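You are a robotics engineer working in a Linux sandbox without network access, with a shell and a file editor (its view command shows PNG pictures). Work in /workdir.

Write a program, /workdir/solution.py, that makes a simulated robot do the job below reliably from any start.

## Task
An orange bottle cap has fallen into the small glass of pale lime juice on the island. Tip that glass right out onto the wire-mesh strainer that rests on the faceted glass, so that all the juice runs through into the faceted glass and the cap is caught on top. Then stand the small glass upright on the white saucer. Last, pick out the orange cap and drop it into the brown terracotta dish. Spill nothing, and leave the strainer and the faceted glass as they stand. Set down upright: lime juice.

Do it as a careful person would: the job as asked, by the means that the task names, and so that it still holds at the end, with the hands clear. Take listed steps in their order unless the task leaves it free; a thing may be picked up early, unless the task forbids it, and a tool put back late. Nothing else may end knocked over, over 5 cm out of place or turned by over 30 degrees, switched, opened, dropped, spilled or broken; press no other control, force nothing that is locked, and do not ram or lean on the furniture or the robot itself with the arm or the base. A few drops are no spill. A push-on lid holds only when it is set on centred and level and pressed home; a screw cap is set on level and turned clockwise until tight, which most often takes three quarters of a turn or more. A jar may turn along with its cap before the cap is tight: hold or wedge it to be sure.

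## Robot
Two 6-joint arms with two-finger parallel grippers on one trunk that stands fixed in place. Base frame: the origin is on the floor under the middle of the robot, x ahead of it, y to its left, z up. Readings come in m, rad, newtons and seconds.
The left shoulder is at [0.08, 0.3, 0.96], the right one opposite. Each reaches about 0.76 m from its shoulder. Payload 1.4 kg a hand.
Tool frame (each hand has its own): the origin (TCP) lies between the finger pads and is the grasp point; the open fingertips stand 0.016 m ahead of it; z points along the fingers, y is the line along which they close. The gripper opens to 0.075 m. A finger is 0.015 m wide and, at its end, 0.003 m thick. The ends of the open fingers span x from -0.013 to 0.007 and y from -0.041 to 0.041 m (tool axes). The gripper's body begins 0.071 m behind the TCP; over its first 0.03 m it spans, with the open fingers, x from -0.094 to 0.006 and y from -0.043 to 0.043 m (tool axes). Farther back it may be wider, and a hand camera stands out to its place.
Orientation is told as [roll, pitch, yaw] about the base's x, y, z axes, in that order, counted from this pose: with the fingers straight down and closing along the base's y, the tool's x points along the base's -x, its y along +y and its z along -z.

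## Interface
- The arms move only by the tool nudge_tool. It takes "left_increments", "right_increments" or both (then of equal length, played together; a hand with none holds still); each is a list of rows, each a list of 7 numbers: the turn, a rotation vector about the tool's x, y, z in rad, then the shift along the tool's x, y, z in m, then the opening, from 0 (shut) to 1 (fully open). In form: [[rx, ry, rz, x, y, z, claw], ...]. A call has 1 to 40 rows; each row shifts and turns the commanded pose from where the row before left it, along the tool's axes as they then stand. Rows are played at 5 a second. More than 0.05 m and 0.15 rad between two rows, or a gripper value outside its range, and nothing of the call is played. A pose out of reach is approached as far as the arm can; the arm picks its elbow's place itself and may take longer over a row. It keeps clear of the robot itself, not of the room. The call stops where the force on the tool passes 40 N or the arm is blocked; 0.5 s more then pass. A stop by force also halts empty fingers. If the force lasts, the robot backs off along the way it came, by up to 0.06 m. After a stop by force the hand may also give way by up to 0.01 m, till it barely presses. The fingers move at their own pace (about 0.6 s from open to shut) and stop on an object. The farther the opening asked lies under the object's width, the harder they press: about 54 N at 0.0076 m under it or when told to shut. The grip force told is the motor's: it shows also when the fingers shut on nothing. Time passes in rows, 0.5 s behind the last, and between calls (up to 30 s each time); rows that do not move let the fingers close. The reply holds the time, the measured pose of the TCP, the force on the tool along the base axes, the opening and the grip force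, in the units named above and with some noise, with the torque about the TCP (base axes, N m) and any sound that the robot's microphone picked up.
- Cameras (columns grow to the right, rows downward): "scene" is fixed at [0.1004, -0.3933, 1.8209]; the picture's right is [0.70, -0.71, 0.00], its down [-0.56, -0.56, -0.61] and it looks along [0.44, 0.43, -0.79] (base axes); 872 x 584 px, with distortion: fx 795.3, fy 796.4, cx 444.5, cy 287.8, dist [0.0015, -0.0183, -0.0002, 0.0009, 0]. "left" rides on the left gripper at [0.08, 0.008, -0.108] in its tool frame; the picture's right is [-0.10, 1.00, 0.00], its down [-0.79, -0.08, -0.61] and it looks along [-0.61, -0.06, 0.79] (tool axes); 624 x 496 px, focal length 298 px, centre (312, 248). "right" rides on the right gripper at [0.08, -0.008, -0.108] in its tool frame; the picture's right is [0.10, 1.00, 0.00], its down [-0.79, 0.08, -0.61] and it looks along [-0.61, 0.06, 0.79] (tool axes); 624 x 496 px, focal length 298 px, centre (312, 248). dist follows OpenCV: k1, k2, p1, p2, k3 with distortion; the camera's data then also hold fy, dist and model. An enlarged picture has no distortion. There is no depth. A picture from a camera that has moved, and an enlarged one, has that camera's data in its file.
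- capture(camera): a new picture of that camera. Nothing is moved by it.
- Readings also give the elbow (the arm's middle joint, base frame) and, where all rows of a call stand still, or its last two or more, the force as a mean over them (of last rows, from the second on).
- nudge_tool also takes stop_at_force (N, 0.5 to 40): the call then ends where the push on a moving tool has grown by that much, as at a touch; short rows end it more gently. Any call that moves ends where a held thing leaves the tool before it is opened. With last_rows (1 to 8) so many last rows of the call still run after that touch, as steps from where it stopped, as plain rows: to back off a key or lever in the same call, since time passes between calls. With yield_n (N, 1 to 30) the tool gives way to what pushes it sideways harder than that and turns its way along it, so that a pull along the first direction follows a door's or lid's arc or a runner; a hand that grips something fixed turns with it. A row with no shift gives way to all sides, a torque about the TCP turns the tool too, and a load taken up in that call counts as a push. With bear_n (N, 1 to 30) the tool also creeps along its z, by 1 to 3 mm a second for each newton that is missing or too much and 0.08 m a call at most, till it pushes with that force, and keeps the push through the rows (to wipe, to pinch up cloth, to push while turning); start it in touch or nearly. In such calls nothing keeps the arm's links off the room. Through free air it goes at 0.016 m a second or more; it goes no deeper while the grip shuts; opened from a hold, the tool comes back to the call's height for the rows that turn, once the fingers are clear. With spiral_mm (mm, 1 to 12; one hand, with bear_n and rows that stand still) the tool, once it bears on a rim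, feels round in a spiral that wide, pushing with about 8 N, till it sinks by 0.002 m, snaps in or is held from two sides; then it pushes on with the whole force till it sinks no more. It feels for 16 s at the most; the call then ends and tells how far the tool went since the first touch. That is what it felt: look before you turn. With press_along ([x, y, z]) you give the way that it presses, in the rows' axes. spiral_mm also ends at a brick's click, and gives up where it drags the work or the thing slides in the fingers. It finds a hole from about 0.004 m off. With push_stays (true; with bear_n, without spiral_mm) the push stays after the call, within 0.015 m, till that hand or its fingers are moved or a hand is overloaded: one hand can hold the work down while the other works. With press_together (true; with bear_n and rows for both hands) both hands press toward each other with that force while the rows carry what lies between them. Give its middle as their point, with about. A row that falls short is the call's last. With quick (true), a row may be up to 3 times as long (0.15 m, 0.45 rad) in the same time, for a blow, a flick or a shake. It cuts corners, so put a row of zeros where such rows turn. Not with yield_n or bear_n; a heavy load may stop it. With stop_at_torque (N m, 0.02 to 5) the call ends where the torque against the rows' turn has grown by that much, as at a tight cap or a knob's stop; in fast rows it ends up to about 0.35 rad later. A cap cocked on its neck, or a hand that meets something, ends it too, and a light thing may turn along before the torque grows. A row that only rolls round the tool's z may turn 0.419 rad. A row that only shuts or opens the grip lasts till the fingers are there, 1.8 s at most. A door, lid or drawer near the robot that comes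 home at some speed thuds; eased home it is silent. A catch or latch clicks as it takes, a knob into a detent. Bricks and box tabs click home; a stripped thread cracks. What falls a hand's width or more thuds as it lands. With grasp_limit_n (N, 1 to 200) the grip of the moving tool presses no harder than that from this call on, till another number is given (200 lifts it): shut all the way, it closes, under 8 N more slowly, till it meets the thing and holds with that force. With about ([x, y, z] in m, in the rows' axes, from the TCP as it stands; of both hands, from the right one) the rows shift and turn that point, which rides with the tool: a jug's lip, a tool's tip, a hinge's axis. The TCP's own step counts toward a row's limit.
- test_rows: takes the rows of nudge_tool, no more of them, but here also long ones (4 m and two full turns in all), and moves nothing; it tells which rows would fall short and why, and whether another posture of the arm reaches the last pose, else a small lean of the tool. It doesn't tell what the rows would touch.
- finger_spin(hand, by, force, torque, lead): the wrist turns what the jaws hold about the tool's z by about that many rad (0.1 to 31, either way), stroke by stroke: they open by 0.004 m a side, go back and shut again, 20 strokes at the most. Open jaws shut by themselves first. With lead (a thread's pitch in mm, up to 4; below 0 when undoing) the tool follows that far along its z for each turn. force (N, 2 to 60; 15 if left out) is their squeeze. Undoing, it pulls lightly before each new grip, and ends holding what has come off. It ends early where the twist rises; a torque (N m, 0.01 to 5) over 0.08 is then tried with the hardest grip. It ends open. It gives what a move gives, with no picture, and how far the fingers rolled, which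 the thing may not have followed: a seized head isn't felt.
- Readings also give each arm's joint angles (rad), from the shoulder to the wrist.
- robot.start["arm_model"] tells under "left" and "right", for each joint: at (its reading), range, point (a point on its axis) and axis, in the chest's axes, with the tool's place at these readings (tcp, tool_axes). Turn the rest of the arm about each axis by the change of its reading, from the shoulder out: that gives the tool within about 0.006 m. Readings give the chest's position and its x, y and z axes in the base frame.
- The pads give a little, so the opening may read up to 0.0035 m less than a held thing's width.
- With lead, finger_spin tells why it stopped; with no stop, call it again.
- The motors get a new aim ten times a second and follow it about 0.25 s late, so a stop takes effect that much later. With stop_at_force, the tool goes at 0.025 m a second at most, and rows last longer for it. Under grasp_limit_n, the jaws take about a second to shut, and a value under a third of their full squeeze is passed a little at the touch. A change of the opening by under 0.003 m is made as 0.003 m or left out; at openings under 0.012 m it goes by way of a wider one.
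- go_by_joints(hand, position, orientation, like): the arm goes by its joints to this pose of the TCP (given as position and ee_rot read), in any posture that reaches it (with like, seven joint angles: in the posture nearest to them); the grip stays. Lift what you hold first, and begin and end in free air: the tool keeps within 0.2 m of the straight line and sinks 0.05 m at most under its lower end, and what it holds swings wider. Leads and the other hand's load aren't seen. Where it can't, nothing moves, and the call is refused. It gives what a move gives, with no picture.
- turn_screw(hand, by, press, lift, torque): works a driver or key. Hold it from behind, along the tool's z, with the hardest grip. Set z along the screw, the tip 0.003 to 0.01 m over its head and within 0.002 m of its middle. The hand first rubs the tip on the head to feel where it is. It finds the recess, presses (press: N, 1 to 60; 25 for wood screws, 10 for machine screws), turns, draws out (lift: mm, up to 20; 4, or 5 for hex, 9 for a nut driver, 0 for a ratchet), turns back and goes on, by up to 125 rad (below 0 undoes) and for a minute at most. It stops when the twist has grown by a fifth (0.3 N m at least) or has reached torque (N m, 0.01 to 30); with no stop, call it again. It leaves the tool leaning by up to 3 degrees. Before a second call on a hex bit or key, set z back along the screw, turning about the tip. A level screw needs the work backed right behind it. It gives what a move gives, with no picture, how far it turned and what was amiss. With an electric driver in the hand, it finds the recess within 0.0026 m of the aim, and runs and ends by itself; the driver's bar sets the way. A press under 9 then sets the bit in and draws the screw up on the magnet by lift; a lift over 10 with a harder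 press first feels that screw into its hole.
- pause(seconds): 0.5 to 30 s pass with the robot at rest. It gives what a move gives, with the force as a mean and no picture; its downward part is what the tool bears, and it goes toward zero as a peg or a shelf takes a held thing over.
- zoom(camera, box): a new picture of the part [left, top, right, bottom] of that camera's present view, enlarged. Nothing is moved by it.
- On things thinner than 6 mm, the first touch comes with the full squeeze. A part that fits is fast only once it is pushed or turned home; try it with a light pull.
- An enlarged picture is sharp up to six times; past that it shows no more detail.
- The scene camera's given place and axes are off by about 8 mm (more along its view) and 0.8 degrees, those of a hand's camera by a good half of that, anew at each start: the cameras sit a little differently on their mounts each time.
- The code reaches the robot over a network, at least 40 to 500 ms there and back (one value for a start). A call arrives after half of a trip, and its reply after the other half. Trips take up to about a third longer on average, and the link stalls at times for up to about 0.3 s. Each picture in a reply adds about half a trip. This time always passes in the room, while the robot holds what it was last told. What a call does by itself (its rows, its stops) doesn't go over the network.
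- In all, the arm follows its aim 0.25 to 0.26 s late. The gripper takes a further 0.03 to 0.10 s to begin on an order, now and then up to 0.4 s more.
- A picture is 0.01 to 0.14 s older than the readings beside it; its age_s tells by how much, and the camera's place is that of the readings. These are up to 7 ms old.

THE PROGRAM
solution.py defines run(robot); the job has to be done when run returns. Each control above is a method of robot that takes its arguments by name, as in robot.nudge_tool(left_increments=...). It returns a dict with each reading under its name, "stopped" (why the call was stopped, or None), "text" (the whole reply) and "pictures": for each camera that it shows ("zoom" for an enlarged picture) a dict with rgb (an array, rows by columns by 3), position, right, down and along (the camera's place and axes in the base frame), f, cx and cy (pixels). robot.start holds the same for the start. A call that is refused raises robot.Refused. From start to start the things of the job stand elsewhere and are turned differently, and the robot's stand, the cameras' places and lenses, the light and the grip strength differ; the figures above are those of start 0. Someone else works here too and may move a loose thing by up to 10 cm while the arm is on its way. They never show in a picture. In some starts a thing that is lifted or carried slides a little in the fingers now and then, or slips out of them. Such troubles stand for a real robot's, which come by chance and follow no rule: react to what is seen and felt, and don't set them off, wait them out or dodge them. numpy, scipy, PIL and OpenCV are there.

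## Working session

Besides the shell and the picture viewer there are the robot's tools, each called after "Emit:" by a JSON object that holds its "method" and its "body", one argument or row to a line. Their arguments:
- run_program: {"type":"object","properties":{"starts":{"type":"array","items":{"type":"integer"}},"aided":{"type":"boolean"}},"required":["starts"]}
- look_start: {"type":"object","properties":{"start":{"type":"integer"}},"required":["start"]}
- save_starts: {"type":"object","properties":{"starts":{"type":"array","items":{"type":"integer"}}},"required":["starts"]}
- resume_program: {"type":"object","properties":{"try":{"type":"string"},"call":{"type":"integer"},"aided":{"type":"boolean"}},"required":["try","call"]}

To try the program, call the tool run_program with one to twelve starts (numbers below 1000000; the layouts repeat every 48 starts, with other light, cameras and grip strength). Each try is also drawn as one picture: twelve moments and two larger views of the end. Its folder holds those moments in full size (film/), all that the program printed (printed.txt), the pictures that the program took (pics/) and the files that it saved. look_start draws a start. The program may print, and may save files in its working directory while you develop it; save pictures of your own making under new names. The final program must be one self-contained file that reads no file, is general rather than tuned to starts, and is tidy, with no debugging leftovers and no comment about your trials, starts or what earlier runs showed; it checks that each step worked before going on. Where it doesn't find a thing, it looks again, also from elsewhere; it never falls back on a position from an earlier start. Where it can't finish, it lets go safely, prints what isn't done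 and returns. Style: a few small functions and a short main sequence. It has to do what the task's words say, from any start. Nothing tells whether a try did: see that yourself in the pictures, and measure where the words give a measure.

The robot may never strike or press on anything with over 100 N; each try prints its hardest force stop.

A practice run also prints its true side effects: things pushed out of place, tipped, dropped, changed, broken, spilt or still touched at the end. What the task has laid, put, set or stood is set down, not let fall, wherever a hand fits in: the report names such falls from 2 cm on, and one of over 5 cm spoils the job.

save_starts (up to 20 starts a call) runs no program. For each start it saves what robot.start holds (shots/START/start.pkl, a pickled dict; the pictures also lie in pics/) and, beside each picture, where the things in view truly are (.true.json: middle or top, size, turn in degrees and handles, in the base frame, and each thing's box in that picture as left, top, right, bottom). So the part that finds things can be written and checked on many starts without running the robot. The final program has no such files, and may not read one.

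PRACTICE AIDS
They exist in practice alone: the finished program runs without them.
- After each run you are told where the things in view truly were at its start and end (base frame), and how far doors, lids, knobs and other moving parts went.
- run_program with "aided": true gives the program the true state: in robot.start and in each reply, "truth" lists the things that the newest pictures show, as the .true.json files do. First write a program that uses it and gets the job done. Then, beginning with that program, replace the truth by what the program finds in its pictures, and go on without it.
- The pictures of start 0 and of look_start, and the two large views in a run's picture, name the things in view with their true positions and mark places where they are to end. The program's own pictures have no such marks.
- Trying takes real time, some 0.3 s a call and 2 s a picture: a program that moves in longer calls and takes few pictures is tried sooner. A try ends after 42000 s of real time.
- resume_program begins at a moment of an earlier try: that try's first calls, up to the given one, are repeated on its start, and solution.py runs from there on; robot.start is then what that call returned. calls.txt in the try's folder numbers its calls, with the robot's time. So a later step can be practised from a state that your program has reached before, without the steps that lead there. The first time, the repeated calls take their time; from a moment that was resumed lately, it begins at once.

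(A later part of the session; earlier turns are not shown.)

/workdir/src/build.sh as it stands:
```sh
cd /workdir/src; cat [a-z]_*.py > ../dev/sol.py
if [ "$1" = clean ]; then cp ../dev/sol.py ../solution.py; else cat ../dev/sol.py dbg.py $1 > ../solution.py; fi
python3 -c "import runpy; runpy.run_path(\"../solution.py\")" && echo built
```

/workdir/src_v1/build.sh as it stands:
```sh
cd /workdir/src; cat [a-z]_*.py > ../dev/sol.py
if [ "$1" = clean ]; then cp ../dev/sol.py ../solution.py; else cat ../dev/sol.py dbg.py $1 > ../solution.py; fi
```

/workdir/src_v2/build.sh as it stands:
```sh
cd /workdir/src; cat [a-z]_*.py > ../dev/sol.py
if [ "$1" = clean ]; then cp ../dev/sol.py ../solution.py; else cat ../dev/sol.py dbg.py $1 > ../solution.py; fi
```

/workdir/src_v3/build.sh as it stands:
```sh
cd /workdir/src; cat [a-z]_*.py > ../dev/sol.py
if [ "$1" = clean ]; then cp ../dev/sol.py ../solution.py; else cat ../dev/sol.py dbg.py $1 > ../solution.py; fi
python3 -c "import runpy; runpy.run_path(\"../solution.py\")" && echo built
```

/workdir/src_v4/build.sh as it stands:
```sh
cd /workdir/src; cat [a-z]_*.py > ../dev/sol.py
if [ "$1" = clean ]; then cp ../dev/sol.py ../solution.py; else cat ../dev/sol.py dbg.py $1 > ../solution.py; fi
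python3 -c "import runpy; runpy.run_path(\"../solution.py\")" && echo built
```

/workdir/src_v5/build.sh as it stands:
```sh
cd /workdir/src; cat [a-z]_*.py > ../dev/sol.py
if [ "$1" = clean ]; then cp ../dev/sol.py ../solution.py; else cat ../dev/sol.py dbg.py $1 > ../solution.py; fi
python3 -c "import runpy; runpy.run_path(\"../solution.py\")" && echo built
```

Emit:
{"method": "run_program", "body": {
  "starts": [1161,1164,1165,1166,1167,1168,1169,1170,1171,1172,1173,1174],
  "aided": true
}}

```text
start 1161: the program ran to its end; ended at 592 s after 313 calls; force stops 0; side effects: none; picture: runs/079_start1161/film.png
truly, at the start (base frame, m): lime juice glass middle [0.532, -0.257, 0.952], turned -90.0 degrees; faceted glass middle [0.564, -0.164, 0.961], turned -82.0 degrees; salt saucer top [0.702, -0.33, 0.922], turned 92.0 degrees; bottle cap middle [0.532, -0.257, 0.933], turned -90.0 degrees; terracotta dish middle [0.633, 0.253, 0.935], turned 30.0 degrees; tea strainer middle [0.603, -0.134, 1.007], turned -143.0 degrees; saucer middle [0.702, -0.33, 0.926], turned 92.0 degrees; right middle island unit door middle [0.5, -0.201, 0.508], turned to 0.0 degrees (shut 0.0, open 108.0)
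truly, at the end (base frame, m): lime juice glass middle [0.7, -0.329, 0.958], turned -107.0 degrees; faceted glass middle [0.564, -0.164, 0.961], turned -82.0 degrees; bottle cap middle [0.631, 0.251, 0.938], turned 166.0 degrees; terracotta dish middle [0.633, 0.253, 0.935], turned 30.0 degrees
truly, parts that move: right middle island unit door turns from 0 (shut) to 108 (open) degrees: 0 at the start, 0 to 0 on the way, 0 at the end
Trouble: the fingers missed the cap.

start 1164: the program ran to its end; ended at 331 s after 185 calls; force stops 0; side effects: none; picture: runs/079_start1164/film.png
truly, at the start (base frame, m): lime juice glass middle [0.471, -0.279, 0.96], turned -96.0 degrees; faceted glass middle [0.48, 0.048, 0.969], turned 16.0 degrees; salt saucer top [0.66, -0.209, 0.931], turned -115.0 degrees; terracotta dish middle [0.634, 0.015, 0.944], turned -67.0 degrees; tea strainer middle [0.446, 0.082, 1.016], turned -44.0 degrees; right island unit drawer middle [0.597, -0.675, 0.788], slid to 0.0 (shut 0.0, open 0.475)
truly, at the end (base frame, m): lime juice glass middle [0.665, -0.205, 0.967], turned -91.0 degrees; faceted glass middle [0.48, 0.048, 0.969], turned 16.0 degrees; bottle cap middle [0.625, 0.013, 0.947], turned -154.0 degrees; terracotta dish middle [0.634, 0.015, 0.944], turned -67.0 degrees
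truly, parts that move: right island unit drawer slides from 0 (shut) to 475 (open) mm: 0 at the start, 0 to 0 on the way, 0 at the end; right middle island unit door turns from 0 (shut) to 108 (open) degrees: 0 at the start, 0 to 0 on the way, 0 at the end

start 1165: the program ran to its end; ended at 319 s after 161 calls; force stops 0; side effects: none; picture: runs/079_start1165/film.png
truly, at the start (base frame, m): lime juice glass middle [0.565, -0.206, 0.959], turned -88.0 degrees; faceted glass middle [0.622, -0.065, 0.968], turned -6.0 degrees; salt saucer top [0.723, -0.307, 0.93], turned 93.0 degrees; terracotta dish middle [0.688, 0.145, 0.943], turned 50.0 degrees; saucer middle [0.723, -0.307, 0.933], turned 93.0 degrees; tea strainer middle [0.602, -0.021, 1.015], turned -66.0 degrees; right middle island unit door middle [0.532, -0.151, 0.516], turned to 0.0 degrees (shut 0.0, open 108.0)
truly, at the end (base frame, m): lime juice glass middle [0.729, -0.306, 0.966], turned -103.0 degrees; faceted glass middle [0.622, -0.065, 0.968], turned -6.0 degrees; salt saucer top [0.723, -0.307, 0.93], turned 93.0 degrees; bottle cap middle [0.697, 0.162, 0.945], turned 33.0 degrees; terracotta dish middle [0.688, 0.145, 0.943], turned 50.0 degrees
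truly, parts that move: right middle island unit door turns from 0 (shut) to 108 (open) degrees: 0 at the start, 0 to 0 on the way, 0 at the end; right island unit drawer slides from 0 (shut) to 475 (open) mm: 0 at the start, 0 to 0 on the way, 0 at the end

start 1166: the program ran to its end; ended at 287 s after 164 calls; force stops 0; side effects: none; picture: runs/079_start1166/film.png
truly, at the start (base frame, m): lime juice glass middle [0.483, -0.259, 0.955], turned -88.0 degrees; faceted glass middle [0.459, -0.004, 0.964], turned -135.0 degrees; salt saucer top [0.627, -0.319, 0.925], turned 171.0 degrees; bottle cap middle [0.483, -0.259, 0.937], turned -88.0 degrees; terracotta dish middle [0.609, 0.098, 0.939], turned 135.0 degrees; saucer middle [0.627, -0.319, 0.929], turned 171.0 degrees; tea strainer middle [0.506, -0.017, 1.011], turned 165.0 degrees; top left island unit drawer middle [0.619, 0.527, 0.782], slid to 0.0 (shut 0.0, open 0.475); right middle island unit door middle [0.449, -0.205, 0.512], turned to 0.0 degrees (shut 0.0, open 108.0)
truly, at the end (base frame, m): lime juice glass middle [0.627, -0.32, 0.961], turned -95.0 degrees; faceted glass middle [0.459, -0.004, 0.964], turned -135.0 degrees; bottle cap middle [0.629, 0.104, 0.941], turned 12.0 degrees; terracotta dish middle [0.609, 0.098, 0.939], turned 135.0 degrees
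truly, parts that move: top left island unit drawer slides from 0 (shut) to 475 (open) mm: 0 at the start, 0 to 0 on the way, 0 at the end; right middle island unit door turns from 0 (shut) to 108 (open) degrees: 0 at the start, 0 to 0 on the way, 0 at the end

start 1167: the program ran to its end; ended at 399 s after 167 calls; force stops 0; side effects: none; picture: runs/079_start1167/film.png
truly, at the start (base frame, m): lime juice glass middle [0.517, -0.14, 0.956], turned -88.0 degrees; faceted glass middle [0.527, 0.037, 0.965], turned 137.0 degrees; salt saucer top [0.682, -0.226, 0.926], turned -103.0 degrees; terracotta dish middle [0.604, 0.229, 0.94], turned 16.0 degrees; tea strainer middle [0.516, -0.01, 1.011], turned 77.0 degrees; saucer middle [0.682, -0.226, 0.93], turned -103.0 degrees; left middle island unit door middle [0.474, 0.203, 0.512], turned to 0.0 degrees (shut 0.0, open 108.0)
truly, at the end (base frame, m): lime juice glass middle [0.681, -0.226, 0.962], turned -150.0 degrees; faceted glass middle [0.527, 0.037, 0.965], turned 137.0 degrees; salt saucer top [0.682, -0.226, 0.926], turned -103.0 degrees; bottle cap middle [0.589, 0.243, 0.938], turned -146.0 degrees; terracotta dish middle [0.604, 0.229, 0.94], turned 16.0 degrees
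truly, parts that move: left middle island unit door turns from 0 (shut) to 108 (open) degrees: 0 at the start, 0 to 0 on the way, 0 at the end; right island unit drawer slides from 0 (shut) to 475 (open) mm: 0 at the start, 0 to 0 on the way, 0 at the end; right middle island unit door turns from 0 (shut) to 108 (open) degrees: 0 at the start, 0 to 0 on the way, 0 at the end

start 1168: the program ran to its end; ended at 314 s after 168 calls; force stops 0; side effects: none; picture: runs/079_start1168/film.png
truly, at the start (base frame, m): lime juice glass middle [0.471, -0.253, 0.958], turned -83.0 degrees; faceted glass middle [0.424, -0.114, 0.967], turned 88.0 degrees; salt saucer top [0.643, -0.221, 0.928], turned -85.0 degrees; terracotta dish middle [0.531, 0.136, 0.942], turned -24.0 degrees; tea strainer middle [0.381, -0.137, 1.013], turned 28.0 degrees; saucer middle [0.643, -0.221, 0.932], turned -85.0 degrees; right middle island unit door middle [0.434, -0.201, 0.514], turned to 0.0 degrees (shut 0.0, open 108.0); top left island unit drawer middle [0.547, 0.542, 0.785], slid to 0.0 (shut 0.0, open 0.475)
truly, at the end (base frame, m): lime juice glass middle [0.642, -0.222, 0.964], turned -83.0 degrees; faceted glass middle [0.424, -0.114, 0.967], turned 88.0 degrees; salt saucer top [0.643, -0.221, 0.928], turned -85.0 degrees; bottle cap middle [0.539, 0.145, 0.94], turned 56.0 degrees; terracotta dish middle [0.531, 0.136, 0.942], turned -24.0 degrees
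truly, parts that move: right middle island unit door turns from 0 (shut) to 108 (open) degrees: 0 at the start, 0 to 0 on the way, 0 at the end; top left island unit drawer slides from 0 (shut) to 475 (open) mm: 0 at the start, 0 to 0 on the way, 0 at the end

start 1169: the program ran to its end; ended at 311 s after 150 calls; force stops 0; side effects: none; picture: runs/079_start1169/film.png
truly, at the start (base frame, m): lime juice glass middle [0.546, -0.28, 0.952], turned -88.0 degrees; faceted glass middle [0.52, -0.093, 0.961], turned 168.0 degrees; salt saucer top [0.693, -0.382, 0.922], turned 88.0 degrees; terracotta dish middle [0.517, 0.242, 0.935], turned 72.0 degrees; tea strainer middle [0.535, -0.139, 1.007], turned 108.0 degrees; saucer middle [0.693, -0.382, 0.926], turned 88.0 degrees; right middle island unit door middle [0.513, -0.225, 0.508], turned to 0.0 degrees (shut 0.0, open 108.0); top left island unit drawer middle [0.692, 0.504, 0.778], slid to 0.0 (shut 0.0, open 0.475)
truly, at the end (base frame, m): lime juice glass middle [0.692, -0.384, 0.958], turned -117.0 degrees; faceted glass middle [0.52, -0.093, 0.961], turned 168.0 degrees; salt saucer top [0.693, -0.382, 0.922], turned 88.0 degrees; bottle cap middle [0.513, 0.241, 0.933], turned 144.0 degrees; terracotta dish middle [0.517, 0.242, 0.935], turned 72.0 degrees
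truly, parts that move: right middle island unit door turns from 0 (shut) to 108 (open) degrees: 0 at the start, 0 to 0 on the way, 0 at the end; top left island unit drawer slides from 0 (shut) to 475 (open) mm: 0 at the start, 0 to 0 on the way, 0 at the end; right island unit drawer slides from 0 (shut) to 475 (open) mm: 0 at the start, 0 to 0 on the way, 0 at the end

start 1170: the program ran to its end; ended at 375 s after 209 calls; force stops 0; side effects: none; picture: runs/079_start1170/film.png
truly, at the start (base frame, m): lime juice glass middle [0.537, -0.298, 0.966], turned -84.0 degrees; faceted glass middle [0.484, -0.053, 0.975], turned 174.0 degrees; salt saucer top [0.697, -0.336, 0.936], turned -130.0 degrees; bottle cap middle [0.537, -0.298, 0.948], turned -84.0 degrees; terracotta dish middle [0.453, 0.208, 0.949], turned -81.0 degrees; tea strainer middle [0.503, -0.097, 1.021], turned 114.0 degrees; saucer middle [0.697, -0.336, 0.94], turned -130.0 degrees; right middle island unit door middle [0.501, -0.245, 0.522], turned to 0.0 degrees (shut 0.0, open 108.0); top left island unit drawer middle [0.626, 0.495, 0.792], slid to 0.0 (shut 0.0, open 0.475)
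truly, at the end (base frame, m): lime juice glass middle [0.7, -0.337, 0.972], turned -82.0 degrees; faceted glass middle [0.484, -0.053, 0.975], turned 174.0 degrees; salt saucer top [0.697, -0.336, 0.936], turned -130.0 degrees; bottle cap middle [0.45, 0.213, 0.948], turned -132.0 degrees; terracotta dish middle [0.453, 0.208, 0.949], turned -81.0 degrees
truly, parts that move: right middle island unit door turns from 0 (shut) to 108 (open) degrees: 0 at the start, 0 to 0 on the way, 0 at the end; top left island unit drawer slides from 0 (shut) to 475 (open) mm: 0 at the start, 0 to 0 on the way, 0 at the end
Trouble: stopped in row 5 (right hand): the held thing left the tool; the commanded pose is now the measured one.

start 1171: the program ran to its end; ended at 385 s after 200 calls; force stops 0; side effects: none; picture: runs/079_start1171/film.png
truly, at the start (base frame, m): lime juice glass middle [0.563, -0.258, 0.961], turned -88.0 degrees; faceted glass middle [0.53, 0.085, 0.97], turned 42.0 degrees; salt saucer top [0.708, -0.237, 0.931], turned 125.0 degrees; bottle cap middle [0.563, -0.258, 0.944], turned -88.0 degrees; terracotta dish middle [0.665, 0.082, 0.945], turned 180.0 degrees; tea strainer middle [0.484, 0.1, 1.017], turned -19.0 degrees; saucer middle [0.708, -0.237, 0.935], turned 125.0 degrees; right middle island unit door middle [0.531, -0.203, 0.518], turned to 0.0 degrees (shut 0.0, open 108.0)
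truly, at the end (base frame, m): lime juice glass middle [0.708, -0.24, 0.967], turned -89.0 degrees; faceted glass middle [0.53, 0.085, 0.97], turned 42.0 degrees; bottle cap middle [0.658, 0.099, 0.947], turned 122.0 degrees; terracotta dish middle [0.665, 0.082, 0.945], turned 180.0 degrees
truly, parts that move: right middle island unit door turns from 0 (shut) to 108 (open) degrees: 0 at the start, 0 to 0 on the way, 0 at the end

start 1172: the program ran to its end; ended at 389 s after 211 calls; force stops 0; side effects: none; picture: runs/079_start1172/film.png
truly, at the start (base frame, m): lime juice glass middle [0.521, -0.304, 0.959], turned -92.0 degrees; faceted glass middle [0.578, -0.166, 0.968], turned -12.0 degrees; salt saucer top [0.682, -0.388, 0.929], turned 36.0 degrees; bottle cap middle [0.521, -0.304, 0.941], turned -92.0 degrees; terracotta dish middle [0.656, 0.04, 0.942], turned -84.0 degrees; tea strainer middle [0.563, -0.12, 1.014], turned -72.0 degrees; saucer middle [0.682, -0.388, 0.933], turned 36.0 degrees; right middle island unit door middle [0.491, -0.247, 0.515], turned to 0.0 degrees (shut 0.0, open 108.0); top left island unit drawer middle [0.71, 0.471, 0.785], slid to 0.0 (shut 0.0, open 0.475)
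truly, at the end (base frame, m): lime juice glass middle [0.683, -0.389, 0.965], turned -95.0 degrees; faceted glass middle [0.578, -0.166, 0.968], turned -12.0 degrees; bottle cap middle [0.665, 0.046, 0.94], turned 22.0 degrees; terracotta dish middle [0.656, 0.04, 0.942], turned -84.0 degrees
truly, parts that move: right middle island unit door turns from 0 (shut) to 108 (open) degrees: 0 at the start, 0 to 0 on the way, 0 at the end; top left island unit drawer slides from 0 (shut) to 475 (open) mm: 0 at the start, 0 to 0 on the way, 0 at the end
Trouble: the fingers missed the cap.

start 1173: the program ran to its end; ended at 333 s after 159 calls; force stops 0; side effects: none; picture: runs/079_start1173/film.png
truly, at the start (base frame, m): lime juice glass middle [0.526, -0.271, 0.958], turned -90.0 degrees; faceted glass middle [0.545, -0.121, 0.967], turned 47.0 degrees; salt saucer top [0.705, -0.301, 0.928], turned -17.0 degrees; bottle cap middle [0.526, -0.271, 0.94], turned -90.0 degrees; terracotta dish middle [0.639, 0.136, 0.942], turned 69.0 degrees; tea strainer middle [0.498, -0.11, 1.013], turned -13.0 degrees; saucer middle [0.705, -0.301, 0.932], turned -17.0 degrees; right middle island unit door middle [0.494, -0.215, 0.514], turned to 0.0 degrees (shut 0.0, open 108.0); top left island unit drawer middle [0.69, 0.51, 0.784], slid to 0.0 (shut 0.0, open 0.475)
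truly, at the end (base frame, m): lime juice glass middle [0.704, -0.3, 0.964], turned -94.0 degrees; faceted glass middle [0.545, -0.121, 0.967], turned 47.0 degrees; salt saucer top [0.705, -0.301, 0.928], turned -17.0 degrees; bottle cap middle [0.652, 0.15, 0.944], turned -145.0 degrees; terracotta dish middle [0.639, 0.135, 0.942], turned 69.0 degrees
truly, parts that move: right middle island unit door turns from 0 (shut) to 108 (open) degrees: 0 at the start, 0 to 0 on the way, 0 at the end; top left island unit drawer slides from 0 (shut) to 475 (open) mm: 0 at the start, 0 to 0 on the way, 0 at the end

start 1174: the program ran to its end; ended at 438 s after 233 calls; force stops 0; side effects: none; picture: runs/079_start1174/film.png
truly, at the start (base frame, m): lime juice glass middle [0.544, -0.235, 0.947], turned -94.0 degrees; faceted glass middle [0.635, -0.013, 0.956], turned -15.0 degrees; salt saucer top [0.73, -0.169, 0.917], turned -178.0 degrees; bottle cap middle [0.544, -0.235, 0.929], turned -94.0 degrees; terracotta dish middle [0.618, 0.271, 0.931], turned -11.0 degrees; tea strainer middle [0.623, 0.034, 1.002], turned -75.0 degrees; saucer middle [0.73, -0.169, 0.921], turned -178.0 degrees; top left island unit drawer middle [0.764, 0.532, 0.774], slid to 0.0 (shut 0.0, open 0.475); left middle island unit door middle [0.537, 0.111, 0.503], turned to 0.0 degrees (shut 0.0, open 108.0)
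truly, at the end (base frame, m): lime juice glass middle [0.727, -0.169, 0.953], turned -90.0 degrees; faceted glass middle [0.635, -0.013, 0.956], turned -15.0 degrees; salt saucer top [0.73, -0.169, 0.917], turned -178.0 degrees; bottle cap middle [0.62, 0.29, 0.936], turned 56.0 degrees; terracotta dish middle [0.618, 0.271, 0.931], turned -11.0 degrees
truly, parts that move: top left island unit drawer slides from 0 (shut) to 475 (open) mm: 0 at the start, 0 to 0 on the way, 0 at the end; left middle island unit door turns from 0 (shut) to 108 (open) degrees: 0 at the start, 0 to 0 on the way, 0 at the end; right middle island unit door turns from 0 (shut) to 108 (open) degrees: 0 at the start, 0 to 0 on the way, 0 at the end
```

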